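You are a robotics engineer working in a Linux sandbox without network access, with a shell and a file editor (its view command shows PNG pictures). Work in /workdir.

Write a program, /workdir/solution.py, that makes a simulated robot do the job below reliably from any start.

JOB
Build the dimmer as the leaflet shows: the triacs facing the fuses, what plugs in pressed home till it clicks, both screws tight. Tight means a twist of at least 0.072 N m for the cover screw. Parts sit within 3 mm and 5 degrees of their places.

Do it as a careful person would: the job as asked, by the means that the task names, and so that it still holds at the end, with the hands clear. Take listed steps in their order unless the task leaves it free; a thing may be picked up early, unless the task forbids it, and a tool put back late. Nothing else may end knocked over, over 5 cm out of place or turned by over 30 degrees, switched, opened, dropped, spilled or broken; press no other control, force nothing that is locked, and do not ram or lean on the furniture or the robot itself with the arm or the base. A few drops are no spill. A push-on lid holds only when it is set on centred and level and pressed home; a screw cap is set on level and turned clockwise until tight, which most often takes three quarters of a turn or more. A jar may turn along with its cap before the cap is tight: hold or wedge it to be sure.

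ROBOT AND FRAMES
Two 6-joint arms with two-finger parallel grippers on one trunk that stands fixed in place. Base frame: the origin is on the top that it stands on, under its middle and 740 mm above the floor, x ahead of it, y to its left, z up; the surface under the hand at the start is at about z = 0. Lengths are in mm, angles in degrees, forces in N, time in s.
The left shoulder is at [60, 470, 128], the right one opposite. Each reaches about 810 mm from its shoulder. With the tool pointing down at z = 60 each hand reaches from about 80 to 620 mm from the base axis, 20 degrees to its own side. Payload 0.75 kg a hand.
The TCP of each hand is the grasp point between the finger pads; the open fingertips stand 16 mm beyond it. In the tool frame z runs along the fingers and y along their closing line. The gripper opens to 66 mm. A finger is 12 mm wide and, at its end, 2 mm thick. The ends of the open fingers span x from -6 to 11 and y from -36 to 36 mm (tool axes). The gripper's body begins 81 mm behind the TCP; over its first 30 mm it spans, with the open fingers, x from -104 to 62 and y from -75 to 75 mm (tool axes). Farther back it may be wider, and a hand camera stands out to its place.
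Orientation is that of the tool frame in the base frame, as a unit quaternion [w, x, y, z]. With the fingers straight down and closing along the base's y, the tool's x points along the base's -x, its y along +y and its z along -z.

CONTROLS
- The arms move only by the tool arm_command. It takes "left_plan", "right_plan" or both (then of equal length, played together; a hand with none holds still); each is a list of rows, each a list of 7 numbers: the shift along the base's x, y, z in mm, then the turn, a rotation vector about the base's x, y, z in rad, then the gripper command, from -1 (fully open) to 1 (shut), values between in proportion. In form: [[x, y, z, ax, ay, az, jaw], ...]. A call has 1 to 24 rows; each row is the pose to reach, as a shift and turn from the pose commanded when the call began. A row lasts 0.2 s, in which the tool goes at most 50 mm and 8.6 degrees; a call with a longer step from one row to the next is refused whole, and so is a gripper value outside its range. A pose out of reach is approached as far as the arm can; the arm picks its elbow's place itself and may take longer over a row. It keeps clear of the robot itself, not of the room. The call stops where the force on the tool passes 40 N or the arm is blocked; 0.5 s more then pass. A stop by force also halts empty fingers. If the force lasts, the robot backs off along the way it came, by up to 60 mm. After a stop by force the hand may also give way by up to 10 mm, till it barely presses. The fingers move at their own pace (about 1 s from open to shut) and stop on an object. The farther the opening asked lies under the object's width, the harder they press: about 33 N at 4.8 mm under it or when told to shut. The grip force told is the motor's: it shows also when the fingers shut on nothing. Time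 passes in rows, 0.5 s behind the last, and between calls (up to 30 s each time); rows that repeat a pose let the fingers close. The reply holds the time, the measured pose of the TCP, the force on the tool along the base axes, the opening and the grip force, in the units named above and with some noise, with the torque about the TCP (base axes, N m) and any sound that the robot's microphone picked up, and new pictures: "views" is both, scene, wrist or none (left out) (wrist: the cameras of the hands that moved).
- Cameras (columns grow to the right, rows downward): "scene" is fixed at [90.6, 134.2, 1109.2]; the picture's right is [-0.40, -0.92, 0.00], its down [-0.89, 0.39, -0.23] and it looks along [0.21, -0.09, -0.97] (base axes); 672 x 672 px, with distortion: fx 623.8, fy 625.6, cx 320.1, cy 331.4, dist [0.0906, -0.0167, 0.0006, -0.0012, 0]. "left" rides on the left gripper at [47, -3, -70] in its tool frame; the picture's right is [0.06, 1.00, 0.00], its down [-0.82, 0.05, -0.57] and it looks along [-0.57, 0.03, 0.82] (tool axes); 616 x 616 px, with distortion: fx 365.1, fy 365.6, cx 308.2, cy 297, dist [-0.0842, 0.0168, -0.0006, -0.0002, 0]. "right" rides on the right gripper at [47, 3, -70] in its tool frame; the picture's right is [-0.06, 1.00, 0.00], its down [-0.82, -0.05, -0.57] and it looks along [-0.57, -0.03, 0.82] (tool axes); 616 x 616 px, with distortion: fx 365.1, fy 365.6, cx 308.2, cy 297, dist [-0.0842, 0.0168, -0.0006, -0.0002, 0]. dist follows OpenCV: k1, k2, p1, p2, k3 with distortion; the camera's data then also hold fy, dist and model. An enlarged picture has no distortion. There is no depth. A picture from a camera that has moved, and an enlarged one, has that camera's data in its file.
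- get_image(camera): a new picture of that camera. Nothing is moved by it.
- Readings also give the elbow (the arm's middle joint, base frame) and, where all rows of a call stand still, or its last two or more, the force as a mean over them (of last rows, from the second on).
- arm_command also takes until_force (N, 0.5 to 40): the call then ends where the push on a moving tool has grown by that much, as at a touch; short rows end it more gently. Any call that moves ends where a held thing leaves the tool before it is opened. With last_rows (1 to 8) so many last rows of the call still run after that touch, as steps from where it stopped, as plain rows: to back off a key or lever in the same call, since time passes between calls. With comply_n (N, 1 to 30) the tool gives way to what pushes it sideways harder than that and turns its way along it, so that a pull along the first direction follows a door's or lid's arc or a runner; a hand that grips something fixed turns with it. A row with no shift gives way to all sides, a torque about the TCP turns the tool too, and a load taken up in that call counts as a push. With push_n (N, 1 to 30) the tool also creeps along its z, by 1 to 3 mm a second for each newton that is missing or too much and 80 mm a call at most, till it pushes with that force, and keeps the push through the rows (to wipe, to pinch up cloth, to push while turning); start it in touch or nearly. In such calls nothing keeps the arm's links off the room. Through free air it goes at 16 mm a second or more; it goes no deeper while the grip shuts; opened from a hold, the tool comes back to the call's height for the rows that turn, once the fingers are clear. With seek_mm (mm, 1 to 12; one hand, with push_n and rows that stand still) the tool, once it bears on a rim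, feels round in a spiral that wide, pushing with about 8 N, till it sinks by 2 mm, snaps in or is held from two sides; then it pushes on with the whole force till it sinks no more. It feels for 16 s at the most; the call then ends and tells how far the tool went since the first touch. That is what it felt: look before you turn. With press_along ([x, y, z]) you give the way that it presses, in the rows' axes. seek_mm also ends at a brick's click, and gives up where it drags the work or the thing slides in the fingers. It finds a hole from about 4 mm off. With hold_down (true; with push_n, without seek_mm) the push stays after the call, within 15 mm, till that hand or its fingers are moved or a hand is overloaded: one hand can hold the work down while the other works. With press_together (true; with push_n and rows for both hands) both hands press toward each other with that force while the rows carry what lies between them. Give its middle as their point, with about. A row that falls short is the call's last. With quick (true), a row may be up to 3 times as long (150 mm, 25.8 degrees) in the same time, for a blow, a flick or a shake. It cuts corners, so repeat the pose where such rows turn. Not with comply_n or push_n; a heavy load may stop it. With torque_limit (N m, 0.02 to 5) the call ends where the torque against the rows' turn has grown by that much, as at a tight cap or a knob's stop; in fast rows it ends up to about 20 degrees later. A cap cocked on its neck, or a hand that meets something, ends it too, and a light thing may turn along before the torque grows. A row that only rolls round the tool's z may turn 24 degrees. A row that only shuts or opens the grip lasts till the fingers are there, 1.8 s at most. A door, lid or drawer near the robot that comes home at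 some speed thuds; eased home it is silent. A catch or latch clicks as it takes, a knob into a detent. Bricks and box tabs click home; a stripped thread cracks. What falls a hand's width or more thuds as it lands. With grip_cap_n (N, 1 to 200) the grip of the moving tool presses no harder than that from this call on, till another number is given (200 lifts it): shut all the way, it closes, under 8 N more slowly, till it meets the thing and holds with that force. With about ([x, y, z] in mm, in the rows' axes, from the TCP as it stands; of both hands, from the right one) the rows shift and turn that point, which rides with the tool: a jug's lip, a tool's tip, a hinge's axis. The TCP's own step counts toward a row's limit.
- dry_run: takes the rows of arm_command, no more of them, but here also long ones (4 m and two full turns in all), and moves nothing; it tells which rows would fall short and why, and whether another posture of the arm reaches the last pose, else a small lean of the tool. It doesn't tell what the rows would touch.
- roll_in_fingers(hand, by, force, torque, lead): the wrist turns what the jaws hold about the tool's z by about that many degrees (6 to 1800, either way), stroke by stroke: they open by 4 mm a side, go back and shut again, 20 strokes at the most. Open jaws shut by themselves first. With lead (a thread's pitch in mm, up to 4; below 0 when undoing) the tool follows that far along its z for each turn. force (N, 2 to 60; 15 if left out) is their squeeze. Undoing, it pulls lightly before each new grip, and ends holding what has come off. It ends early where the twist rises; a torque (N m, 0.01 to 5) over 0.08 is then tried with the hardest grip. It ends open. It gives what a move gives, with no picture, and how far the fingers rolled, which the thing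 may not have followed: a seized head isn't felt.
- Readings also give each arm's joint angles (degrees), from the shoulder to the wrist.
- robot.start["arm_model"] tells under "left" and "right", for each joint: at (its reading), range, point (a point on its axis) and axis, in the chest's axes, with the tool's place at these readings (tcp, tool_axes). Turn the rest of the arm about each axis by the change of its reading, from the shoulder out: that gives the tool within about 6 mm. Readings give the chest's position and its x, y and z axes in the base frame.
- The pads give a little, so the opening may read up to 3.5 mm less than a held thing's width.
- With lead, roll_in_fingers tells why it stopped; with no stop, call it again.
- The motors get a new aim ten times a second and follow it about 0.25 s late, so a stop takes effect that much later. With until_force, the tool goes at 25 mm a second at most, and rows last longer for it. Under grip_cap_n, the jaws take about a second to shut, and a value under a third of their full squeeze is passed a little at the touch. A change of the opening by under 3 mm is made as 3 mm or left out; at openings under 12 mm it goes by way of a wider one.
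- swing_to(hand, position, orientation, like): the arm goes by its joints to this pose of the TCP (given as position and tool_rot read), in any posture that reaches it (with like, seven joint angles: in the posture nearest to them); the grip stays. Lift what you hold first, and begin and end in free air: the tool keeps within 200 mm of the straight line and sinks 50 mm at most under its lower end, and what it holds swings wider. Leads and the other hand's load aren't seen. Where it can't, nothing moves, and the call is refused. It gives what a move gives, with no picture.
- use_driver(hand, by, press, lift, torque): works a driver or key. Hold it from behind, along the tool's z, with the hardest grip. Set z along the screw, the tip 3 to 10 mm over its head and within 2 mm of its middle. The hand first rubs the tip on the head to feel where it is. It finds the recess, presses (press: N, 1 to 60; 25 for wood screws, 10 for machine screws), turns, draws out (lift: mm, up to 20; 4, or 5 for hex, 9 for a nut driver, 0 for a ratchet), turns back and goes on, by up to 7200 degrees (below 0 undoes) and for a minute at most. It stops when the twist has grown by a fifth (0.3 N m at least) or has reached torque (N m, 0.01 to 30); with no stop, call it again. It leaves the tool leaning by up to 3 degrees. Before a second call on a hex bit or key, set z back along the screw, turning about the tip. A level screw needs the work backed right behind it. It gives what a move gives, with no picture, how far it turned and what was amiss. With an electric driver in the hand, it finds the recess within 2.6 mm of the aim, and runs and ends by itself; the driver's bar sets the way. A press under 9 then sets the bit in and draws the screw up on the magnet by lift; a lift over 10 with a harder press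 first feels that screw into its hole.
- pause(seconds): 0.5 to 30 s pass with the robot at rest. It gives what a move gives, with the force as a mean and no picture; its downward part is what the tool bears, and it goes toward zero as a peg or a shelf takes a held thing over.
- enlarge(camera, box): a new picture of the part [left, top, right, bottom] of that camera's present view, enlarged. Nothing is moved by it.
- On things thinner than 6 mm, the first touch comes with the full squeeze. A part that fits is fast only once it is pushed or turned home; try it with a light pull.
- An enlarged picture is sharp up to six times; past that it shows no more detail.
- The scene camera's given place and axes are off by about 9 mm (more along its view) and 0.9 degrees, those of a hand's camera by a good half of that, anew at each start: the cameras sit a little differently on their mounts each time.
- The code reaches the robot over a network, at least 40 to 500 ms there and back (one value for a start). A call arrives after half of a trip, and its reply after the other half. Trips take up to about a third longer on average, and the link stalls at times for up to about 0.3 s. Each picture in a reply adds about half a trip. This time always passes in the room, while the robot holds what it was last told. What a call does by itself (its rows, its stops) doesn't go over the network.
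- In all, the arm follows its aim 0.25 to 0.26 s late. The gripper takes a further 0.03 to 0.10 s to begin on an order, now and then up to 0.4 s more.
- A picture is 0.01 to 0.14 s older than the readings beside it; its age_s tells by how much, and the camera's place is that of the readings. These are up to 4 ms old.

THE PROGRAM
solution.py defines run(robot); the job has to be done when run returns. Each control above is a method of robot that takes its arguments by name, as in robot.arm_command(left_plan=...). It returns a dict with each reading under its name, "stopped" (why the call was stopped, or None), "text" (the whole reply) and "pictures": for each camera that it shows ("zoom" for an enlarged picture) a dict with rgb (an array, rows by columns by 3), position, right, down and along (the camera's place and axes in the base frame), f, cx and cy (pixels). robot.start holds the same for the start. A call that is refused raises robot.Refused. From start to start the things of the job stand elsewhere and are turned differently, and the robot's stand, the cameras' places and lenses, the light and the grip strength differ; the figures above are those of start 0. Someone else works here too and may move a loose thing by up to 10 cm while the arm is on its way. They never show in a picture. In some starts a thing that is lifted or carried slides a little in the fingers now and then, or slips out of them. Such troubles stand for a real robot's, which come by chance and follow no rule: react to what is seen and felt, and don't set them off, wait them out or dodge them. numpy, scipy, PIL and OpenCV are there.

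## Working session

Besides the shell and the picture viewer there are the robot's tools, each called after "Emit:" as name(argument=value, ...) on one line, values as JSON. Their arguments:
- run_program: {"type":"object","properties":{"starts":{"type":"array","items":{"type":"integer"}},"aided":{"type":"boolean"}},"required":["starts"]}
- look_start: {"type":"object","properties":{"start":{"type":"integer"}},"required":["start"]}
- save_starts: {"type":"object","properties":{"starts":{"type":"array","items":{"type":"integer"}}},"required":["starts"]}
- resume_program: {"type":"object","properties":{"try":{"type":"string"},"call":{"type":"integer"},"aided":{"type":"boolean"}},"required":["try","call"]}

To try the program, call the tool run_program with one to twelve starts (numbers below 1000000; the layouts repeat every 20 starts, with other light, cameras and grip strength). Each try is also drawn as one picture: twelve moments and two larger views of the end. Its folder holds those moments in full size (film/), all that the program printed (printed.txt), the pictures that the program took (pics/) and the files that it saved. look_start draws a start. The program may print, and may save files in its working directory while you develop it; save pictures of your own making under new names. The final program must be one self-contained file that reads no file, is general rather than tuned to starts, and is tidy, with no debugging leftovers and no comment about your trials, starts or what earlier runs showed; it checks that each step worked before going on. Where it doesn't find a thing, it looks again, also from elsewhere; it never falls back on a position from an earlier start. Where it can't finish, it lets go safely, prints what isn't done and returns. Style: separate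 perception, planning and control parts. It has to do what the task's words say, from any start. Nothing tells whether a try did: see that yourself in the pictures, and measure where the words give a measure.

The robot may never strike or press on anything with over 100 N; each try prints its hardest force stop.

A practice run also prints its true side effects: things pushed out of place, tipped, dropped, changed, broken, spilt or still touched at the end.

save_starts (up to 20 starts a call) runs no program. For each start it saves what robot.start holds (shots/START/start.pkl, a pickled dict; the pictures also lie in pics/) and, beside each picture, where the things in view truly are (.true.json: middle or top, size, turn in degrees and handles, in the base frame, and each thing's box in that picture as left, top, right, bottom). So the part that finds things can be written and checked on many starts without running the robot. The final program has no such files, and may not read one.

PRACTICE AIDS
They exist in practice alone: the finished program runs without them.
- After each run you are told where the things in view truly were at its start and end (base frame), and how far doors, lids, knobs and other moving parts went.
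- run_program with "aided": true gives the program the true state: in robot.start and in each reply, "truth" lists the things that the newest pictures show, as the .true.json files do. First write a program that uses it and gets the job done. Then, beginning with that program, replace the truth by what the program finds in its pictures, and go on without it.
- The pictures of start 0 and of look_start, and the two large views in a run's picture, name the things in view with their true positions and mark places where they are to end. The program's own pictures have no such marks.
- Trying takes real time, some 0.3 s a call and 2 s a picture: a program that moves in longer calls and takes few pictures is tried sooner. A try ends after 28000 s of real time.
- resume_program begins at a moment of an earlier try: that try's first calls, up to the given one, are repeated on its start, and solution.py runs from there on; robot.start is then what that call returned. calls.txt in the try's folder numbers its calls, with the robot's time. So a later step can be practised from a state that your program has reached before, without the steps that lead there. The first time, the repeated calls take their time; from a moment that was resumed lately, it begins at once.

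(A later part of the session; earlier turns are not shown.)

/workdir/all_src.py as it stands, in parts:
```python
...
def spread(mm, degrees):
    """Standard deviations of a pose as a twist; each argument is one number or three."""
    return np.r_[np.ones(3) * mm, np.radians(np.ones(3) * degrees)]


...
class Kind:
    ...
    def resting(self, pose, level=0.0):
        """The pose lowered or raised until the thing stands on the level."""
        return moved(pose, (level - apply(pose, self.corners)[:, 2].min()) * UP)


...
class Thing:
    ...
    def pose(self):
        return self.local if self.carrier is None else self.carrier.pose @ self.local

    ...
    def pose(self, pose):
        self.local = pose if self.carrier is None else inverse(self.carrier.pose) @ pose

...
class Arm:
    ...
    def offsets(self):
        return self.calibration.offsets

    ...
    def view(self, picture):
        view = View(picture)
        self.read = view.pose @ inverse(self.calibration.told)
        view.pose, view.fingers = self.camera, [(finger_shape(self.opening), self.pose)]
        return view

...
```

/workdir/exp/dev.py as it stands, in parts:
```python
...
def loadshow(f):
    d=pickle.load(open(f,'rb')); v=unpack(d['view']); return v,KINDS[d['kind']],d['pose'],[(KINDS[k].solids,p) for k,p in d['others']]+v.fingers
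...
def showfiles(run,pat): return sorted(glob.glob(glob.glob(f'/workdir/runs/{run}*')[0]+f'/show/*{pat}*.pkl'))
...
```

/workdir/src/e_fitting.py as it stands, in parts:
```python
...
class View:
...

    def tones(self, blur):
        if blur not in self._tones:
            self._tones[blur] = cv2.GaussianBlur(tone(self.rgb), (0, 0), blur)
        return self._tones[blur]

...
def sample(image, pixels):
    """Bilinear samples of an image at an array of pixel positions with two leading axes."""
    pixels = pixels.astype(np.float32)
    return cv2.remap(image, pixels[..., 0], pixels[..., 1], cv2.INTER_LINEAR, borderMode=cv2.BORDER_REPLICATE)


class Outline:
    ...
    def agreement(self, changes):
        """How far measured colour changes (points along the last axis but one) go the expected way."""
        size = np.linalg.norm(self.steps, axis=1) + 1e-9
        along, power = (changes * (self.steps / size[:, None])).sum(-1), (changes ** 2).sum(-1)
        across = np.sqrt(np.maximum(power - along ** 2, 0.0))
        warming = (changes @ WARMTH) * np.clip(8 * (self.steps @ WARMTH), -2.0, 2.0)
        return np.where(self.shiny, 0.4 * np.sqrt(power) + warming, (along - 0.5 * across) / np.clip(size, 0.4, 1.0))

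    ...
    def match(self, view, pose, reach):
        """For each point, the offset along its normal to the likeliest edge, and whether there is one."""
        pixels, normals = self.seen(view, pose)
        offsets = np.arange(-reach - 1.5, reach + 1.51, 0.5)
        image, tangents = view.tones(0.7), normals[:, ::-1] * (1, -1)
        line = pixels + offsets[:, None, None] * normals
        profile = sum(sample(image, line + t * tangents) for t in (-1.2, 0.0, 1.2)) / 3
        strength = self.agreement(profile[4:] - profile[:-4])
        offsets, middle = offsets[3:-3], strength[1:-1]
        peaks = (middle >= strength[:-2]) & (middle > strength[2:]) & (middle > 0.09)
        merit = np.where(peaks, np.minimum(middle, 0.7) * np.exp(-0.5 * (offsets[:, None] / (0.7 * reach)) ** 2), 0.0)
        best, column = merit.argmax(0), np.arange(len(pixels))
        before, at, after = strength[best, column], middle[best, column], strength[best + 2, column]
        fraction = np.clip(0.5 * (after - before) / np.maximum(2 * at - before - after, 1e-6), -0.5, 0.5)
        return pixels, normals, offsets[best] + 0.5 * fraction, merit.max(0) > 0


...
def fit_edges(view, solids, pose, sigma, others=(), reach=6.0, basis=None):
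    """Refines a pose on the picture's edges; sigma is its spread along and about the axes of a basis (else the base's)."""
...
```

View /tmp/a.png

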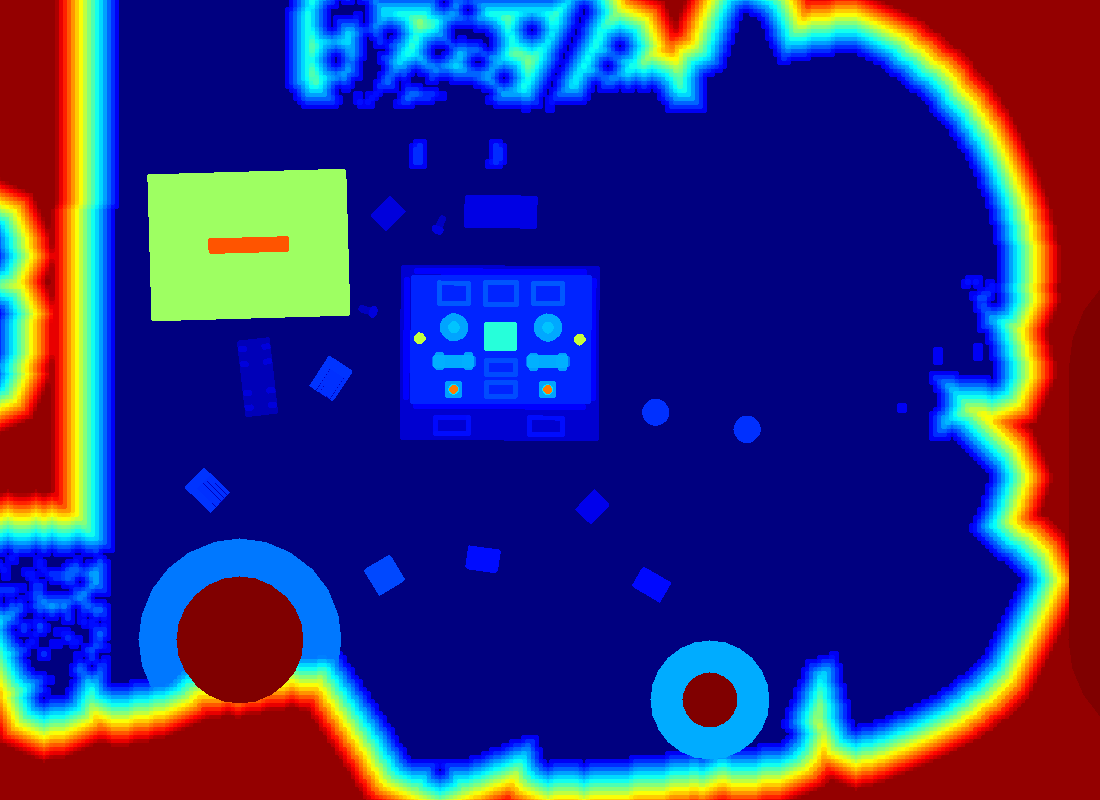

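```bash
cd /workdir && cat > /tmp/t.py <<'EOF'
from dev import *
for run,pats in (('023',('0077','0100','0127','0152','0170','0190','0195','0210','0203','0219*held','0227','0230*seated','0219*carrier','0074')),('024',('0169','0121'))):
  for pat in pats:
    f=showfiles(run,pat)[0]; v,k,pose,oth=loadshow(f)
    p=pose
    for i in range(2): fit=fit_edges(v,k.solids,p,spread(5,(0.3,0.3,5)),oth,4); p=fit.pose
    print(os.path.basename(f)[:-4],k.name[:5],'z',round(p[2,3]-(k.resting(p)[2,3] if 'measure' in f else pose[2,3]),2),round(fit.quality,2),end=' | ')
EOF
./py /tmp/t.py; echo; python3 - <<'EOF'
def sub(f,a,b,n=1):
    s=open(f).read(); assert a in s,(f,a); open(f,'w').write(s.replace(a,b) if n==0 else s.replace(a,b,n))
e='/workdir/src/e_fitting.py'
sub(e,'''        image, tangents = view.tones(0.7), normals[:, ::-1] * (1, -1)
        line = pixels + offsets[:, None, None] * normals
        profile = sum(sample(image, line + t * tangents) for t in (-1.2, 0.0, 1.2)) / 3
        strength = self.agreement(profile[4:] - profile[:-4])
''','''        image, tangents = view.smoothed(0.7), normals[:, ::-1] * (1, -1)
        line = pixels + offsets[:, None, None] * normals
        profile = sum(sample(image, line + t * tangents) for t in (-1.2, 0.0, 1.2)) / 3
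        strength = self.agreement((profile[4:] - profile[:-4]) / (0.5 * (profile.min(0) + profile.max(0)) + 18.0))
''')
sub(e,'''    def tones(self, blur):''','''    def smoothed(self, blur):
        if -blur not in self._tones:
            self._tones[-blur] = cv2.GaussianBlur(np.float32(self.rgb), (0, 0), blur)
        return self._tones[-blur]

    def tones(self, blur):''')
EOF
./py /tmp/t.py
```

```text
0077_002_measure board z -2.08 0.76 | 0100_006_measure fuse z 4.41 0.78 | 0127_012_measure fuse z 3.67 0.8 | 0152_018_measure choke z -9.62 0.67 | 0170_024_measure choke z -10.76 0.71 | 0190_030_measure capac z -2.72 0.66 | 0195_032_measure capac z -0.87 1.0 | 0210_035_measure capac z -2.44 1.0 | 0203_034_held capac z 0.01 0.98 | 0219_037_held capac z 0.03 0.92 | 0227_039_held capac z 0.05 0.89 | 0230_041_seated capac z 0.01 0.94 | 0219_038_carrier board z 0.03 0.79 | 0074_001_carrier base z 0.19 0.72 | 0169_021_measure capac z -2.05 0.69 | 0121_006_measure fuse z 3.92 0.69 | 
0077_002_measure board z -2.07 0.8 | 0100_006_measure fuse z 3.77 0.75 | 0127_012_measure fuse z 3.41 0.77 | 0152_018_measure choke z -8.62 0.74 | 0170_024_measure choke z -9.59 0.68 | 0190_030_measure capac z 0.67 0.67 | 0195_032_measure capac z -0.52 1.0 | 0210_035_measure capac z -1.61 0.97 | 0203_034_held capac z 0.25 0.98 | 0219_037_held capac z 0.14 0.93 | 0227_039_held capac z -0.06 0.89 | 0230_041_seated capac z -0.28 0.94 | 0219_038_carrier board z 0.03 0.79 | 0074_001_carrier base z 0.3 0.72 | 0169_021_measure capac z -1.6 0.64 | 0121_006_measure fuse z 3.75 0.69 | 
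```

```bash
cd /workdir && ls && ls src exp && wc -l src/* && cat build res lg py
```

```text
all_src.py
bak
build
cfg.json
exp
lg
mosaic.py
pics
py
res
runs
shots
solution.py
src
start0
exp:
bundle.py
dev.py
e1.py
e10.py
e11.py
e12.py
e13.py
e14.py
e2.py
e3.py
e4.py
e5.py
e6.py
e7.py
e8.py
e9.py
go.py
harness.py
lib0.py
plan.py
show.py
t_base.py
t_cal.py
t_cal2.py
t_cal3.py
t_cal4.py
t_cal5.py
t_cov.py
t_cov2.py
t_detect.py
t_fit.py
t_model.py
t_plan.py
t_sag.py
t_stock.py
t_twin.py

src:
a_geometry.py
b_solids.py
c_models.py
d_kinematics.py
e_fitting.py
f_finding.py
g_calibration.py
h_world.py
i_planning.py
j_arm.py
k_looking.py
l_skills.py
m_job.py
  125 src/a_geometry.py
  129 src/b_solids.py
  195 src/c_models.py
   51 src/d_kinematics.py
  224 src/e_fitting.py
  221 src/f_finding.py
   54 src/g_calibration.py
   85 src/h_world.py
  257 src/i_planning.py
  180 src/j_arm.py
   79 src/k_looking.py
  154 src/l_skills.py
   46 src/m_job.py
 1800 total
#!/bin/bash
# ./build [experiment files...]  -> solution.py
cd /workdir; cat src/[a-z]_*.py "$@" > solution.py; python3 -m pyflakes solution.py 2>/dev/null; python3 -c "import ast;ast.parse(open('/workdir/solution.py').read())"
#!/bin/bash
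# ./res RUNDIR CALL SEATS  -> cfg + build
cd /workdir; echo "{\"ck\":\"$1/ck_$2.pkl\",\"seats\":[$3]}" > cfg.json; [ "$1" = - ] && echo "{\"seats\":[$3]}" > cfg.json; ./build exp/harness.py exp/${4:-go}.py
#!/bin/bash
# ./lg RUN [exclude-regex]
grep -vE "cand|    app${2:+|$2}" /workdir/runs/$1*/log.txt | sed -E 's/ +/ /g; s/\[ /[/g; s/ \]/]/g' | cut -c1-200
#!/bin/bash
cd /workdir; PYTHONPATH=$PYTHONPATH:/workdir/exp exec python3 "$@"
```

```bash
cd /workdir && cat src/a_geometry.py src/b_solids.py src/c_models.py
```

```text
import collections
import copy
import functools
import itertools
import math

import cv2
import numpy as np
from scipy.optimize import least_squares
from scipy.spatial import ConvexHull
from scipy.spatial.transform import Rotation


# ======================================================================================
# Geometry: poses are 4x4 matrices, lengths mm, angles degrees unless named otherwise
# ======================================================================================

UP = np.array([0.0, 0.0, 1.0])


def shift(x=0.0, y=0.0, z=0.0):
    pose = np.eye(4)
    pose[:3, 3] = x, y, z
    return pose


def _turn(i, j, degrees):
    pose = np.eye(4)
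    c, s = math.cos(math.radians(degrees)), math.sin(math.radians(degrees))
    pose[i, i], pose[i, j], pose[j, i], pose[j, j] = c, -s, s, c
    return pose


def rot_x(degrees):
    return _turn(1, 2, degrees)


def rot_y(degrees):
    return _turn(2, 0, degrees)


def rot_z(degrees):
    return _turn(0, 1, degrees)


def frame(rotation, position):
    pose = np.eye(4)
    pose[:3, :3], pose[:3, 3] = rotation, position
    return pose


def inverse(pose):
    return frame(pose[:3, :3].T, -pose[:3, :3].T @ pose[:3, 3])


def apply(pose, points):
    return np.asarray(points, float) @ pose[:3, :3].T + pose[:3, 3]


def from_twist(twist):
    """Pose from a shift (mm) and a rotation vector (rad)."""
    return frame(cv2.Rodrigues(np.array(twist[3:], float))[0], twist[:3])


def to_twist(pose):
    return np.r_[pose[:3, 3], Rotation.from_matrix(pose[:3, :3]).as_rotvec()]


def moved(pose, offset):
    """The pose shifted along the axes of its parent frame."""
    return shift(*offset) @ pose


def turned(pose, rotation, pivot):
    """The pose turned about a point, both given in its parent frame."""
    return shift(*pivot) @ rotation @ shift(*-np.asarray(pivot, float)) @ pose


def blend(a, b, share):
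    turn = Rotation.from_matrix(b[:3, :3] @ a[:3, :3].T).as_rotvec()
    return frame(cv2.Rodrigues(turn * share)[0] @ a[:3, :3], a[:3, 3] + share * (b[:3, 3] - a[:3, 3]))


def gap(a, b):
    """Distance and angle between two poses."""
    twist = to_twist(inverse(a) @ b)
    return norm(twist[:3]), math.degrees(norm(twist[3:]))


def norm(vector):
    return float(np.linalg.norm(vector))


def unit(vector):
    return np.asarray(vector, float) / (norm(vector) + 1e-12)


def angle_between(a, b):
    return math.degrees(math.acos(np.clip(unit(a) @ unit(b), -1.0, 1.0)))


def heading(vector):
    return math.degrees(math.atan2(vector[1], vector[0]))


def wrap(degrees):
    return (degrees + 180.0) % 360.0 - 180.0


def aligning(a, b):
    """The smallest rotation that takes direction a to direction b."""
    axis = unit(np.cross(unit(a), unit(b)))
    return from_twist(np.r_[0, 0, 0, axis * math.radians(angle_between(a, b))])


def levelled(pose, like):
    """A pose with its height and tilt taken from another."""
    turn = heading((pose[:3, :3] @ like[:3, :3].T)[:, 0])
    return frame(rot_z(turn)[:3, :3] @ like[:3, :3], (*pose[:2, 3], like[2, 3]))


def spread(mm, degrees):
    """Standard deviations of a pose as a twist; each argument is one number or three."""
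    return np.r_[np.ones(3) * mm, np.radians(np.ones(3) * degrees)]


# ======================================================================================
# Shapes: every thing is a union of coloured convex solids
# ======================================================================================

class Solid:
    """A convex solid with its face planes and edges.

    `fit` says whether its edges are exact enough to measure a pose by, `solid` whether it is an obstacle,
    `shiny` whether it mirrors its surroundings, so that its brightness can't be foreseen.
    """

    def __init__(self, points, colour=(0, 0, 0), fit=True, solid=True, shiny=False):
        self.points = np.asarray(points, float)
        self.colour, self.fit, self.solid, self.shiny = np.array(colour, float), fit, solid, shiny
        hull = ConvexHull(self.points)
        _, first = np.unique(np.round(hull.equations, 5) + 0.0, axis=0, return_index=True)
        self.planes = hull.equations[first]
        self.centre = (self.points.min(0) + self.points.max(0)) / 2
        self.radius = np.linalg.norm(self.points - self.centre, axis=1).max()
        edges = []
        for i, others in enumerate(hull.neighbors):
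            for k, j in enumerate(others):
                a, b = hull.equations[i, :3], hull.equations[j, :3]
                if i < j and a @ b < 1 - 1e-7:
                    p, q = self.points[np.delete(hull.simplices[i], k)]
                    edges.append(np.r_[p, q, a, b, a @ b < 0.82])
        self.edges = np.array(edges)

    def skin(self, spacing):
        """Points about evenly spread over the surface, its corners and edges included."""
        points = []
        for a, b, c in self.points[ConvexHull(self.points).simplices]:
            n = math.ceil(max(norm(b - a), norm(c - a), norm(c - b)) / spacing)
            i, j = np.triu_indices(n + 1)
            points.append(a + (b - a) * (i / n)[:, None] + (c - a) * ((n - j) / n)[:, None])
        points = np.vstack([self.points, *points])
        _, first = np.unique(np.floor(points / (0.8 * spacing)), axis=0, return_index=True)
        return points[np.union1d(first, np.arange(len(self.points)))]


class Shape(list):
    """The solids of one thing, with their bounding spheres and the edges that a pose may be measured by."""

    def __init__(self, solids):
        super().__init__(solids)
        self.centres, self.radii = np.array([solid.centre for solid in self]), np.array([solid.radius for solid in self])
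        self.edges = np.vstack([solid.edges for solid in self if solid.fit])

    def within(self, apex, axis, angle):
        """The solids that may reach into a cone."""
        offsets = self.centres - apex
        distances = np.linalg.norm(offsets, axis=1)
        aside = np.arccos(np.clip(offsets @ axis / distances, -1, 1)) - np.arcsin(np.minimum(self.radii / distances, 1))
        return itertools.compress(self, (aside < angle) | (self.radii > distances))


def slab(levels, colour, x=0.0, y=0.0, **options):
    """A solid of rectangular section; each level is (z, length along x, width along y)."""
    return Solid([(x + i * a / 2, y + j * b / 2, z) for z, a, b in levels for i in (-1, 1) for j in (-1, 1)],
                 colour, **options)


def box(length, width, bottom, top, colour, x=0.0, y=0.0, **options):
    return slab([(bottom, length, width), (top, length, width)], colour, x, y, **options)


def lathe(levels, colour, x=0.0, y=0.0, sides=24, **options):
    """A solid of revolution about z; each level is (z, radius)."""
    turns = np.arange(sides) * 2 * math.pi / sides
    return Solid([(x + r * math.cos(t), y + r * math.sin(t), z) for z, r in levels for t in turns],
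                 colour, **options)


def rod(radius, bottom, top, colour, x=0.0, y=0.0, **options):
    return lathe([(bottom, radius), (top, radius)], colour, x, y, **options)


def stripe(a, b, width, z, colour):
    """A printed line from a to b on a level face."""
    a, b = np.array(a, float), np.array(b, float)
    side = unit([a[1] - b[1], b[0] - a[0]]) * width / 2
    return Solid([(*(p + s * side), z + h) for p in (a, b) for s in (-1, 1) for h in (-0.02, 0.02)],
                 colour, solid=False)


def socket(length, width, bottom, height, colour, x, y):
    """Four walls with flared lips round an opening."""
    profile = [(0, 0), (1.9, 0), (1.9, height), (1.6, height), (0, height - 2)]
    walls = []
    for s in (-1, 1):
        walls.append([(x + e * (length / 2 + 1.9), y + s * (width / 2 + u), bottom + h)
                      for u, h in profile for e in (-1, 1)])
        walls.append([(x + s * (length / 2 + u), y + e * (width / 2 + 1.9), bottom + h)
                      for u, h in profile for e in (-1, 1)])
    return [Solid(wall, colour) for wall in walls]


def cast(origin, rays, scene):
    """Depth, colour, shine and owner (index into the scene, -1 for none) of what each unit ray meets first.

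    The scene is a list of (shape, pose).
    """
    depth = np.full(len(rays), np.inf)
    colour = np.tile(np.array(TABLE, float), (len(rays), 1))
    shiny, owner = np.zeros(len(rays), bool), np.full(len(rays), -1)
    axis = unit(rays.sum(0))
    angle = math.acos(np.clip((rays @ axis).min(initial=1.0), -1, 1))
    for index, (solids, pose) in enumerate(scene):
        start, ways = apply(inverse(pose), origin), rays @ pose[:3, :3]
        for solid in solids.within(start, axis @ pose[:3, :3], angle):
            to_centre = solid.centre - start
            along = ways @ to_centre
            near = np.flatnonzero(to_centre @ to_centre - along ** 2 < solid.radius ** 2)
            if not len(near):
                continue
            height = solid.planes[:, :3] @ start + solid.planes[:, 3]
            slope = ways[near] @ solid.planes[:, :3].T
            slope[np.abs(slope) < 1e-9] = 1e-9
            reach = -height / slope
            entries = np.where(slope < 0, reach, -np.inf)
            face = entries.argmax(1)
            enter = entries.max(1)
            hit = (enter < np.where(slope > 0, reach, np.inf).min(1)) & (enter > 0) & (enter < depth[near])
            rise = solid.planes[face[hit], :3] @ pose[2, :3]
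            depth[near[hit]], shiny[near[hit]], owner[near[hit]] = enter[hit], solid.shiny, index
            colour[near[hit]] = solid.colour * (0.62 + 0.38 * np.clip(rise, -0.4, 1.0))[:, None]
    return depth, colour, shiny, owner

# ======================================================================================
# The dimmer: its parts, and where the leaflet puts them (x right, y back, z up as assembled)
# ======================================================================================

TABLE, BLACK, GREY, STEEL = (122, 143, 157), (30, 30, 32), (128, 132, 137), (120, 118, 117)
WHITE, IVORY, BEIGE, CARD = (195, 195, 188), (185, 175, 150), (192, 190, 173), (165, 130, 90)
RED, ORANGE, COPPER, BRASS = (154, 53, 49), (195, 114, 48), (160, 82, 35), (200, 155, 55)
YELLOW, GREEN, PCB, TRACE, BLUE = (178, 150, 47), (60, 122, 75), (42, 80, 55), (60, 122, 78), (58, 91, 146)

PLATE_TOP = 8.0
BOARD_BOTTOM = PLATE_TOP + 7.0
BOARD_THICKNESS = 1.6
COVER_HEIGHT = 54.0
CHAMFER = 1.0
SIDES = (-1, 1)


class Kind:
    """A sort of thing.

    keys: colours that give it away in a picture, each with the middle and the breadth of its patch.
    ups: the directions of its own frame that can point up when it rests, the usual one first.
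    turns: how many turns about its z leave it looking the same (0: any); flips: whether it has no top end.
    twins: turns that leave its outline alike, so that only a close look tells them apart.
    pinch: the point to take it by; spans: its width there along each own axis that the fingers may close along.
    """

    def __init__(self, name, solids, keys=(), ups=((0, 0, 1),), turns=1, flips=False, twins=(),
                 pinch=(0, 0, 0), spans=None):
        self.name, self.solids, self.keys, self.turns, self.flips = name, Shape(solids), keys, turns, flips
        self.pinch, self.spans = np.array(pinch, float), spans
        self.corners = np.vstack([solid.points for solid in solids])
        self.corners = self.corners[ConvexHull(self.corners).vertices]
        self.radius = np.linalg.norm(self.corners, axis=1).max()
        self.rests = [self.resting(rot_x(180) if up[2] == -1 else aligning(up, UP)) for up in ups]
        count = turns or 48
        self.symmetries = [rot_z(360 * k / count) @ rot_x(flip) for k in range(count) for flip in (0, 180)[:1 + flips]]
        self.twins = [np.eye(4), *twins]
        self.skin = np.vstack([solid.skin(max(3.0, self.radius / 16)) for solid in solids if solid.solid])

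    def span(self, hold):
        """Its width between the fingers, given its pose in the hand."""
        return self.spans[np.abs(hold[1, :len(self.spans)]).argmax()]

    def resting(self, pose, level=0.0):
        """The pose lowered or raised until the thing stands on the level."""
        return moved(pose, (level - apply(pose, self.corners)[:, 2].min()) * UP)


def base_shape():
    top = PLATE_TOP
    solids = [box(196, 172, top - 3, top, GREY, 0, -14), box(195, 171, 0, top - 3, GREY, 0, -14, fit=False)]
    for s in SIDES:
        solids += [box(170, 3.3, top - 1, top + 5, GREY, 0, s * 67.2, fit=False),
                   box(3.3, 120, top - 1, top + 5, GREY, s * 93.2, 0, fit=False),
                   lathe([(top, 4.5), (top + 48.5, 4.5), (top + 50, 3.3)], BRASS, s * 80),
                   rod(6.8, top - 1, BOARD_BOTTOM, BRASS, s * 80),
                   *socket(30.6, 14.6, top, 6, GREEN, s * 47, -86.9)]
    return solids + [rod(4, top - 1, BOARD_BOTTOM, BRASS, x, y) for x in (-60, 0, 60) for y in (-55, 0, 55)]


def board_shape():
    top = BOARD_THICKNESS
    solids = [box(178, 126, 0, top, PCB), box(30, 26.5, 1, 27.2, BLUE, 0, 3), *socket(28.7, 20.6, top, 5, BLACK, 0, 46),
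              *socket(26.7, 11.6, top, 4, BLACK, 0, -28), *socket(26.7, 11.6, top, 4, BLACK, 0, -50)]
    for s in SIDES:
        x = s * 47
        solids += [*socket(26.6, 18.6, top, 5.3, IVORY, x, 46),
                   lathe([(1, 4.5), (14.7, 4.5), (17.7, 3)], IVORY, x, 12),
                   box(13.6, 13.6, 1, 14.2, (45, 85, 65), x, -50), rod(4, 1, 21, STEEL, x, -50), rod(3, 1, 62, STEEL, x, -50),
                   rod(6, top - 0.02, top + 0.02, TABLE, s * 80, solid=False)]
        for a, b in (((26, -12), (26, 4)), ((69, 20), (69, 33)), ((76, -58), (76, -30)),
                     ((18, 46), (30, 46)), ((18, -50), (36, -50))):
            solids.append(stripe((s * a[0], a[1]), (s * b[0], b[1]), 2.7, top, TRACE))
        for end in SIDES:
            solids += [box(5.5, 15, 1, 14, STEEL, x + end * 14.5, -22, fit=False),
                       box(1.2, 8, 1, 9.5, STEEL, x + end * 20.2, -22, fit=False)]
    return solids


def cover_shape():
    top = COVER_HEIGHT
    solids = [box(196, 144, 0, top, BEIGE), box(78, 12.5, 72, 81, BLACK)]
    for s in SIDES:
        solids += [box(8, 12.5, top - 1, 72, BLACK, s * 35), rod(2.85, top - 0.02, top + 0.02, BLACK, s * 80, solid=False),
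                   rod(4.3, top - 0.02, top + 0.02, BLACK, s * 47, -50, solid=False)]
        solids += [stripe((s * 25.2, y), (s * 68.8, y), 2.9, top, BLACK) for y in 20.2 + 5.5 * np.arange(5)]
    return solids


def plug(length, width, height, colour, top=None):
    """A block about its middle, chamfered at the foot."""
    foot = -height / 2
    return slab([(foot, length - 2 * CHAMFER, width - 2 * CHAMFER), (foot + CHAMFER, length, width),
                 (-foot if top is None else top, length, width)], colour)


def triac_shape():
    fins = [box(1.5, 12, -9, 17, BLACK, x, 3) for x in np.linspace(-12.25, 12.25, 7)]
    stubs = [box(1.5, 4, -9, 17, BLACK, s * x, -7) for s in SIDES for x in (8.2, 12.25)]
    return [plug(26, 18, 34, RED, -9), box(26, 2.4, -9, 17, BLACK, 0, -4), *fins, *stubs]


def terminal_shape():
    windows = [box(4.8, 0.4, -0.2, 4.6, BLACK, x, -7, solid=False) for x in (-9, 0, 9)]
    return [plug(30, 14, 21, GREEN), *windows]


def holder_shape():
    posts = [box(3, 6, 1, 9.3, CARD, s * 22 + e * 7.5, y) for s in SIDES for e in SIDES for y in (-11.8, 11.8)]
    return [box(74, 30, 0, 5.8, CARD), *posts]


def block_shape():
    return [box(70, 30, 0, 10, CARD), *(rod(2.6, 9.98, 10.02, BLACK, s * 20, solid=False) for s in SIDES)]


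FACES = ((0, 1, 0), (0, -1, 0), (0, 0, 1), (1, 0, 0), (-1, 0, 0), (0, 0, -1))
HALF_TURNS = (rot_x(180), rot_y(180), rot_z(180))

BASE = Kind("base", base_shape(), [(GREY, (0, -14, PLATE_TOP), 175)])
BOARD = Kind("board", board_shape(), [(BLUE, (0, 3, 22), 32)], pinch=(0, 3, 15), spans=(30, 26.5))
COVER = Kind("cover", cover_shape(), [(BLACK, (0, 0, 77), 38)], pinch=(0, 0, 73), spans=(None, 12))
HOLDER = Kind("fuse holder", holder_shape(), [(CARD, (0, 0, 5), 46)], turns=2, pinch=(0, 0, 3), spans=(None, 30))
BLOCK = Kind("screw block", block_shape(), [(CARD, (0, 0, 9), 48)], turns=2)
FUSE = Kind("fuse", [rod(4.8, -10, 10, WHITE), *(rod(5, *sorted((s * 10, s * 19)), STEEL, shiny=True) for s in SIDES)],
            [(WHITE, (0, 0, 0), 16)], [(1, 0, 0)], 0, True, spans=(9.6, 9.6))
CHOKE = Kind("choke", [lathe([(s * z, r) for z, r in ((3.6, 12.7), (5.1, 12.3), (6.15, 11.2), (6.5, 9.8)) for s in SIDES], COPPER),
                       rod(5.5, -6.52, 6.52, (55, 48, 45), fit=False, solid=False, shiny=True)],
             [(COPPER, (0, 0, 0), 23)], [(0, 0, 1), (1, 0, 0)], 0, True, spans=(25.4, 25.4))
CAPACITOR = Kind("capacitor", [plug(26, 11, 20, YELLOW)],
                 [(YELLOW, (0, 0, 0), 24)], [FACES[k] for k in (0, 2, 3, 5)], 2, twins=HALF_TURNS[:1],
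                 pinch=(0, 0, 3), spans=(26, 11, 20))
RELAY = Kind("relay", [plug(28, 20, 28, ORANGE)],
             [(ORANGE, (0, 0, 0), 31)], [FACES[k] for k in (0, 2, 3, 5)], 2, twins=map(rot_y, (90, 180, 270)),
             pinch=(0, 0, 4), spans=(28, 20, 28))
TRIAC = Kind("triac", triac_shape(), [(RED, (0, 0, -13), 20)], FACES, twins=HALF_TURNS[2:],
             pinch=(0, 0, 4), spans=(26, 18, 34))
TERMINAL = Kind("terminal block", terminal_shape(),
                [(GREEN, (0, 0, 0), 27)], [FACES[k] for k in (1, 0, 2, 3, 4, 5)], twins=HALF_TURNS,
                pinch=(0, 0, 3.5), spans=(30, 14, 21))
SCREW = Kind("screw", [lathe([(0, 4.5), (2.7, 4.5), (4, 3)], STEEL, shiny=True),
                       lathe([(-12, 1.6), (-11, 2.2), (0, 2.2)], STEEL, shiny=True)],
             [(STEEL, (0, 0, -2), 9.5)], [(0.978, 0, 0.208), (0, 0, -1)], 0, pinch=(0, 0, 1.4), spans=(9, 9))
KNOB = Kind("knob", [lathe([(-9, 12.2), (8, 12.2), (8.8, 11.2)], BLACK), rod(9.2, 8.7, 8.9, ORANGE, solid=False)],
            [(ORANGE, (0, 0, 9), 16), (BLACK, (0, 0, 0), 23)], [(0, 0, 1), (1, 0, 0), (0, 0, -1)], 0, spans=(24.6, 24.6))


def finger_shape(opening):
    """Both fingers in the tool's frame: the wedges and the heels behind them."""
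    solids = []
    for s in SIDES:
        wedge = [(x, y, 16) for x in (-1.4, 8.6) for y in (0, 1.5)] + [(x, y, -36) for x in (-19.8, 19.3) for y in (5.1, 24.2)]
        heel = [(x, y, z) for z, xs in ((-33, (-19, 19)), (-42, (-27, 27)), (-65, (-22, 22))) for x in xs for y in (5, 25)]
        for points, exact in ((wedge, True), (heel, False)):
            solids.append(Solid([(x, s * (opening / 2 + y), z) for x, y, z in points], (38, 38, 38), fit=exact))
    return Shape(solids)


def hand_shape():
    """The gripper behind its fingers: rail, motor and wrist, hand camera, and the bracket opposite it."""
    bracket = [(-25, -108), (-50, -103), (-88, -88), (-104, -96), (-104, -118), (-70, -135), (-25, -128)]
    return [box(48, 150, -92, -65, BLACK), box(56, 64, -225, -92, BLACK), box(42, 16, -88, -68, BLACK, 42),
            Solid([(x, y, z) for x, z in bracket for y in (-24, 24)])]



class Seat:
    """Where a kind of thing belongs on its carrier.

    entry: how far above that it first meets its guides; steepest: how far the hand may lean to fit it;
    clicks: whether it has to be pressed home.
    """

    def __init__(self, kind, carrier, pose, entry, steepest, clicks=False):
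        self.kind, self.carrier, self.pose = kind, carrier, pose
        self.entry, self.steepest, self.clicks = entry, steepest, clicks
        self.thing = None


def leaflet():
    """The seats in the leaflet's order."""
    top = BOARD_THICKNESS
    return [Seat(BOARD, BASE, shift(z=BOARD_BOTTOM), 43, 36),
            *(Seat(FUSE, BOARD, shift(s * 47, -22, top + 9) @ rot_y(90), 7, 24, True) for s in SIDES),
            *(Seat(CHOKE, BOARD, shift(s * 47, 12, top + 6.5), 16, 31) for s in SIDES),
            *(Seat(CAPACITOR, BOARD, shift(0, y, top + 10), 4, 16, True) for y in (-28, -50)),
            Seat(RELAY, BOARD, shift(0, 46, top + 14), 5, 16, True),
            *(Seat(TRIAC, BOARD, shift(s * 47, 46, top + 17), 5.3, 16, True) for s in SIDES),
            *(Seat(TERMINAL, BASE, shift(s * 47, -86.9, PLATE_TOP + 10.5), 6, 16, True) for s in SIDES),
            Seat(COVER, BASE, shift(z=PLATE_TOP), 19, 21),
            *(Seat(SCREW, COVER, shift(s * 80, 0, COVER_HEIGHT + 7), 5, 46) for s in SIDES),
            *(Seat(KNOB, COVER, shift(s * 47, -50, COVER_HEIGHT + 10), 14, 16, True) for s in SIDES)]
```

```bash
cd /workdir && cat src/d_kinematics.py src/e_fitting.py
```

```text
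# ======================================================================================
# Kinematics of one arm (waist, shoulder, elbow, forearm roll, wrist pitch, wrist roll)
# ======================================================================================

UPPER_ARM, UPPER_ARM_BEND, FOREARM, HAND_LENGTH = 305.85, 11.227, 300.0, 199.7
SHOULDERS = {"left": np.array([60.0, 470.0, 128.0]), "right": np.array([60.0, -470.0, 128.0])}
LOWEST = np.array([-170.0, -98.0, 46.0, -165.0, 14.0, -168.0])
HIGHEST = np.array([170.0, 67.0, 172.0, 165.0, 120.0, 168.0])
WRIST_TO_TOOL = shift(HAND_LENGTH) @ rot_y(90)


def links(side, joints):
    """Poses of the waist, the elbow, the wrist and the tool."""
    waist = shift(*SHOULDERS[side]) @ rot_z(joints[0])
    elbow = waist @ rot_y(joints[1] + UPPER_ARM_BEND) @ shift(z=UPPER_ARM) @ rot_y(joints[2] - 90 - UPPER_ARM_BEND)
    wrist = elbow @ shift(FOREARM) @ rot_x(joints[3]) @ rot_y(joints[4])
    return waist, elbow, wrist, wrist @ rot_x(joints[5]) @ WRIST_TO_TOOL


def forward(side, joints):
    return links(side, joints)[3]


def backward(side, pose):
    """The elbow-up joint angles that give a tool pose, or None if it is out of reach."""
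    x, y, z = pose[:3, 3] - HAND_LENGTH * pose[:3, 2] - SHOULDERS[side]
    out, far = math.hypot(x, y), math.sqrt(x * x + y * y + z * z)
    cosine = (UPPER_ARM ** 2 + far ** 2 - FOREARM ** 2) / (2 * UPPER_ARM * far)
    if abs(cosine) > 1:
        return None
    lean = math.atan2(out, z) - math.acos(cosine)
    pitch = math.degrees(math.atan2(UPPER_ARM * math.cos(lean) - z, out - UPPER_ARM * math.sin(lean)))
    waist, shoulder = math.degrees(math.atan2(y, x)), math.degrees(lean) - UPPER_ARM_BEND
    m = (rot_z(waist) @ rot_y(pitch))[:3, :3].T @ pose[:3, :3] @ WRIST_TO_TOOL[:3, :3].T
    wrist = math.atan2(m[1, 0], -m[2, 0]), math.acos(max(-1.0, min(1.0, m[0, 0]))), math.atan2(m[0, 1], m[0, 2])
    return np.r_[waist, shoulder, pitch + 90 - shoulder, np.degrees(wrist)]


def allowed(joints):
    return joints is not None and bool(((joints > LOWEST) & (joints < HIGHEST)).all())


def jacobian(side, joints):
    """Shift (mm) and turn (rad) of the tool, in base axes, for one degree of each joint."""
    pose, columns = forward(side, joints), []
    for nudge in np.eye(6) * 0.01:
        other = forward(side, joints + nudge)
        columns.append(np.r_[other[:3, 3] - pose[:3, 3], to_twist(other @ inverse(pose))[3:]] / 0.01)
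    return np.array(columns).T



# ======================================================================================
# Perception, part 1: pictures, and the pose of a known shape from its edges
# ======================================================================================

WARMTH = np.array([1.0, 0.0, -1.0], np.float32)


def tone(rgb):
    """Logarithmic colour, in which a step at an edge depends little on exposure and colour cast."""
    return np.log(np.asarray(rgb, np.float32) + 18.0)


class View:
    """A picture with its lens, the best known pose of its camera (x right, y down, z ahead) and the fingers in it."""

    def __init__(self, picture):
        self.rgb, self.fingers = np.ascontiguousarray(picture["rgb"]), []
        self.focal = np.array([picture["f"], picture.get("fy", picture["f"])], float)
        self.centre = np.array([picture["cx"], picture["cy"]], float) - 0.5
        self.dist = np.array(picture.get("dist", np.zeros(5)), float)
        axes = np.array([picture["right"], picture["down"], picture["along"]], float).T
        self.pose = frame(Rotation.from_matrix(axes).as_matrix(), picture["position"])
        self.size = np.array(self.rgb.shape[1::-1])
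        self._tones = {}

    def remade(self, rgb, focal, centre):
        """A view from the same camera with other pixels."""
        view = copy.copy(self)
        view.rgb, view.focal, view.centre, view._tones = rgb, focal, centre, {}
        view.size = np.array(rgb.shape[1::-1])
        return view

    def around(self, point, radius, detail=6.0):
        """The part of the view within a radius of a point, with at most `detail` pixels to the mm."""
        middle, half = self.project(point), radius * self.scale(point) * 1.3 + 8
        low = np.clip(middle - half, 0, self.size - 8).astype(int)
        high = np.clip(middle + half, low + 8, self.size).astype(int)
        rgb = self.rgb[low[1]:high[1], low[0]:high[0]]
        size = np.maximum(((high - low) * min(1.0, detail / self.scale(point))).round().astype(int), 4)
        shrink = size / (high - low)
        return self.remade(cv2.resize(rgb, size, interpolation=cv2.INTER_AREA), self.focal * shrink,
                           (self.centre - low + 0.5) * shrink - 0.5)

    def smoothed(self, blur):
        if -blur not in self._tones:
            self._tones[-blur] = cv2.GaussianBlur(np.float32(self.rgb), (0, 0), blur)
        return self._tones[-blur]

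    def tones(self, blur):
        if blur not in self._tones:
            self._tones[blur] = cv2.GaussianBlur(tone(self.rgb), (0, 0), blur)
        return self._tones[blur]

    def project(self, points):
        local = apply(inverse(self.pose), points)
        plane = np.clip(local[..., :2] / np.maximum(local[..., 2:], 1.0), -2.0, 2.0)
        x, y = plane[..., 0], plane[..., 1]
        k1, k2, p1, p2, k3 = self.dist
        r2 = np.minimum(x * x + y * y, 1.6)
        gain = 1 + r2 * (k1 + r2 * (k2 + r2 * k3))
        bent = np.stack([x * gain + 2 * p1 * x * y + p2 * (r2 + 2 * x * x),
                         y * gain + p1 * (r2 + 2 * y * y) + 2 * p2 * x * y], -1)
        return bent * self.focal + self.centre

    def rays(self, pixels):
        plane = (np.asarray(pixels, float).reshape(-1, 1, 2) - self.centre) / self.focal
        if self.dist.any():
            plane = cv2.undistortPoints(plane, np.eye(3), self.dist)
        rays = np.c_[plane[:, 0], np.ones(len(plane))] @ self.pose[:3, :3].T
        return rays / np.linalg.norm(rays, axis=1, keepdims=True)

    def on_level(self, pixels, z):
        """Where the rays through the pixels meet the level plane at height z."""
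        rays = self.rays(pixels)
        return self.pose[:3, 3] + rays * ((z - self.pose[2, 3]) / np.minimum(rays[:, 2:], -1e-3))

    def contains(self, pixels, margin=0.0):
        return ((pixels >= margin) & (pixels <= self.size - 1 - margin)).all(-1)

    def scale(self, point):
        """Pixels per mm at a point."""
        return self.focal[0] / max(apply(inverse(self.pose), point)[2], 10.0)


def sample(image, pixels):
    """Bilinear samples of an image at an array of pixel positions with two leading axes."""
    pixels = pixels.astype(np.float32)
    return cv2.remap(image, pixels[..., 0], pixels[..., 1], cv2.INTER_LINEAR, borderMode=cv2.BORDER_REPLICATE)


class Outline:
    """Points on the visible edges of a shape, each with the colour step that is expected across it."""

    def __init__(self, view, solids, pose, others=(), spacing=4.0, limit=900, faintest=0.2):
        edges, eye = solids.edges, apply(inverse(pose), view.pose[:3, 3])
        sight = eye - (edges[:, :3] + edges[:, 3:6]) / 2
        front_a, front_b = (edges[:, 6:9] * sight).sum(1) > 0, (edges[:, 9:12] * sight).sum(1) > 0
        edges = edges[(front_a != front_b) | (front_a & (edges[:, 12] > 0))]
        ends = view.project(apply(pose, edges[:, :6].reshape(-1, 2, 3)))
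        lengths = np.minimum(np.linalg.norm(ends[:, 1] - ends[:, 0], axis=1), 1500.0)
        totals = np.r_[0.0, np.cumsum(lengths)]
        marks = np.arange(spacing / 2, totals[-1], max(spacing, totals[-1] / (4 * limit)))
        which = np.searchsorted(totals, marks, side="right") - 1
        share = ((marks - totals[which]) / lengths[which])[:, None]
        self.edges, self.ways = which, edges[which, 3:6] - edges[which, :3]
        self.points = edges[which, :3] + share * self.ways
        self.ways /= np.linalg.norm(self.ways, axis=1, keepdims=True)
        self.steps, self.shiny = np.zeros_like(self.points), np.zeros(len(self.points), bool)
        self._keep(view.contains(view.project(apply(pose, self.points)), 4))
        if len(self.points):
            self._expect(view, solids, pose, others, faintest)
        if len(self.points) > limit:
            self._keep(np.linspace(0, len(self.points) - 1, limit).astype(int))

    def _keep(self, which):
        self.points, self.edges, self.ways = self.points[which], self.edges[which], self.ways[which]
        self.steps, self.shiny = self.steps[which], self.shiny[which]

    def _expect(self, view, solids, pose, others, faintest):
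        pixels, normals = self.seen(view, pose)
        rays = view.rays(np.vstack([pixels - 0.7 * normals, pixels + 0.7 * normals]))
        depth, colour, shiny, owner = cast(view.pose[:3, 3], rays, [(solids, pose), *others])
        depth, colour, owner = depth.reshape(2, -1), tone(colour).reshape(2, -1, 3), owner.reshape(2, -1)
        distance = np.linalg.norm(apply(pose, self.points) - view.pose[:3, 3], axis=1)
        slack = 0.6 + 3.0 * distance / view.focal[0]
        open_to, own = depth > distance - slack, (owner == 0) & (np.abs(depth - distance) < slack + 2.5)
        visible = own.any(0) & open_to.any(0) & (open_to | own).all(0)
        self.steps, shiny = colour[1] - colour[0], shiny.reshape(2, -1)
        self.shiny, size = shiny.any(0), np.linalg.norm(self.steps, axis=1)
        self._keep(visible & ((shiny[0] != shiny[1]) | (size >= faintest)))

    def seen(self, view, pose):
        """Pixel positions of the points and the edges' normals in the picture."""
        pixels = view.project(apply(pose, self.points))
        along = view.project(apply(pose, self.points + 0.1 * self.ways)) - pixels
        along /= np.linalg.norm(along, axis=1, keepdims=True) + 1e-12
        return pixels, along[:, ::-1] * (-1, 1)

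    def agreement(self, changes):
        """How far measured colour changes (points along the last axis but one) go the expected way."""
        size = np.linalg.norm(self.steps, axis=1) + 1e-9
        along, power = (changes * (self.steps / size[:, None])).sum(-1), (changes ** 2).sum(-1)
        across = np.sqrt(np.maximum(power - along ** 2, 0.0))
        warming = (changes @ WARMTH) * np.clip(8 * (self.steps @ WARMTH), -2.0, 2.0)
        return np.where(self.shiny, 0.4 * np.sqrt(power) + warming, (along - 0.5 * across) / np.clip(size, 0.4, 1.0))

    def scores(self, view, poses, width):
        """Rates trial poses by the colour steps found within `width` pixels of the edges."""
        _, normals = self.seen(view, poses[len(poses) // 2])
        pixels = view.project(np.einsum("kij,nj->kni", poses[:, :3, :3], self.points) + poses[:, None, :3, 3])
        image = view.tones(max(0.7, round(0.6 * width, 1)))
        changes = sample(image, pixels + width * normals) - sample(image, pixels - width * normals)
        return np.clip(self.agreement(changes), 0.0, 0.6).mean(1) / 0.6

    def match(self, view, pose, reach):
        """For each point, the offset along its normal to the likeliest edge, and whether there is one."""
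        pixels, normals = self.seen(view, pose)
        offsets = np.arange(-reach - 1.5, reach + 1.51, 0.5)
        image, tangents = view.smoothed(0.7), normals[:, ::-1] * (1, -1)
        line = pixels + offsets[:, None, None] * normals
        profile = sum(sample(image, line + t * tangents) for t in (-1.2, 0.0, 1.2)) / 3
        strength = self.agreement((profile[4:] - profile[:-4]) / (0.5 * (profile.min(0) + profile.max(0)) + 18.0))
        offsets, middle = offsets[3:-3], strength[1:-1]
        peaks = (middle >= strength[:-2]) & (middle > strength[2:]) & (middle > 0.09)
        merit = np.where(peaks, np.minimum(middle, 0.7) * np.exp(-0.5 * (offsets[:, None] / (0.7 * reach)) ** 2), 0.0)
        best, column = merit.argmax(0), np.arange(len(pixels))
        before, at, after = strength[best, column], middle[best, column], strength[best + 2, column]
        fraction = np.clip(0.5 * (after - before) / np.maximum(2 * at - before - after, 1e-6), -0.5, 0.5)
        return pixels, normals, offsets[best] + 0.5 * fraction, merit.max(0) > 0


class Fit:
    """A measured pose: `quality` is the share of edge points found, `information` its inverse covariance."""

    def __init__(self, pose, quality=0.0, count=0, information=None):
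        self.pose, self.quality, self.count, self.information = pose, quality, count, information


def fit_edges(view, solids, pose, sigma, others=(), reach=6.0, basis=None):
    """Refines a pose on the picture's edges; sigma is its spread along and about the axes of a basis (else the base's)."""
    prior, within = pose, inverse(shift(*pose[:3, 3]) if basis is None else basis) @ pose
    axes = np.kron(np.eye(2), within[:3, :3])
    axes[:3, 3:] = np.cross(within[:3, 3], within[:3, :3].T).T
    stiffness = axes.T @ np.diag(1 / np.asarray(sigma) ** 2) @ axes
    nudges = [from_twist(row) for row in np.diag([0.01] * 3 + [1e-4] * 3)]
    result = Fit(pose)
    for stage in (reach, max(2.5, reach / 2), 2.0):
        outline = Outline(view, solids, pose, others)
        if len(outline.points) < 8:
            return Fit(pose)
        for _ in range(2):
            pixels, normals, offsets, found = outline.match(view, pose, stage)
            slopes = np.stack([((view.project(apply(pose @ nudge, outline.points)) - pixels) * normals).sum(1)
                               for nudge in nudges], 1) / ([0.01] * 3 + [1e-4] * 3)
            pull = stiffness @ to_twist(inverse(pose) @ prior)
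            trust = min(1.0, 60.0 / max(found.sum(), 1)) / math.hypot(0.5, 0.2 * view.scale(pose[:3, 3])) ** 2
            step = np.zeros(6)
            for width in np.linspace(stage, max(0.6, stage / 4), 6):
                weights = trust * found / (1 + ((offsets - slopes @ step) / width) ** 2) ** 2
                information = slopes.T @ (slopes * weights[:, None])
                step = np.linalg.solve(information + stiffness, slopes.T @ (weights * offsets) + pull)
            pose = pose @ from_twist(step)
            good = found & (np.abs(offsets - slopes @ step) < 1.2)
            result = Fit(pose, good.mean(), int(good.sum()), information)
    return result


def search_edges(view, solids, pose, trials, width, others=()):
    """The best of some trial poses near a pose, judged by the edges that show at that pose."""
    outline = Outline(view, solids, pose, others, limit=300)
    if len(outline.points) < 8:
        return pose, 0.0
    trials = np.array(trials)
    scores = np.concatenate([outline.scores(view, part, width)
                             for part in np.array_split(trials, 1 + len(trials) // 1500)])
    return trials[scores.argmax()], float(scores.max())


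def slides(pose, axes, reach, step):
    """Trial poses on a square grid along two directions."""
    ticks = np.arange(-round(reach / step), round(reach / step) + 1) * step
    return [moved(pose, a * axes[0] + b * axes[1]) for a in ticks for b in ticks]
```

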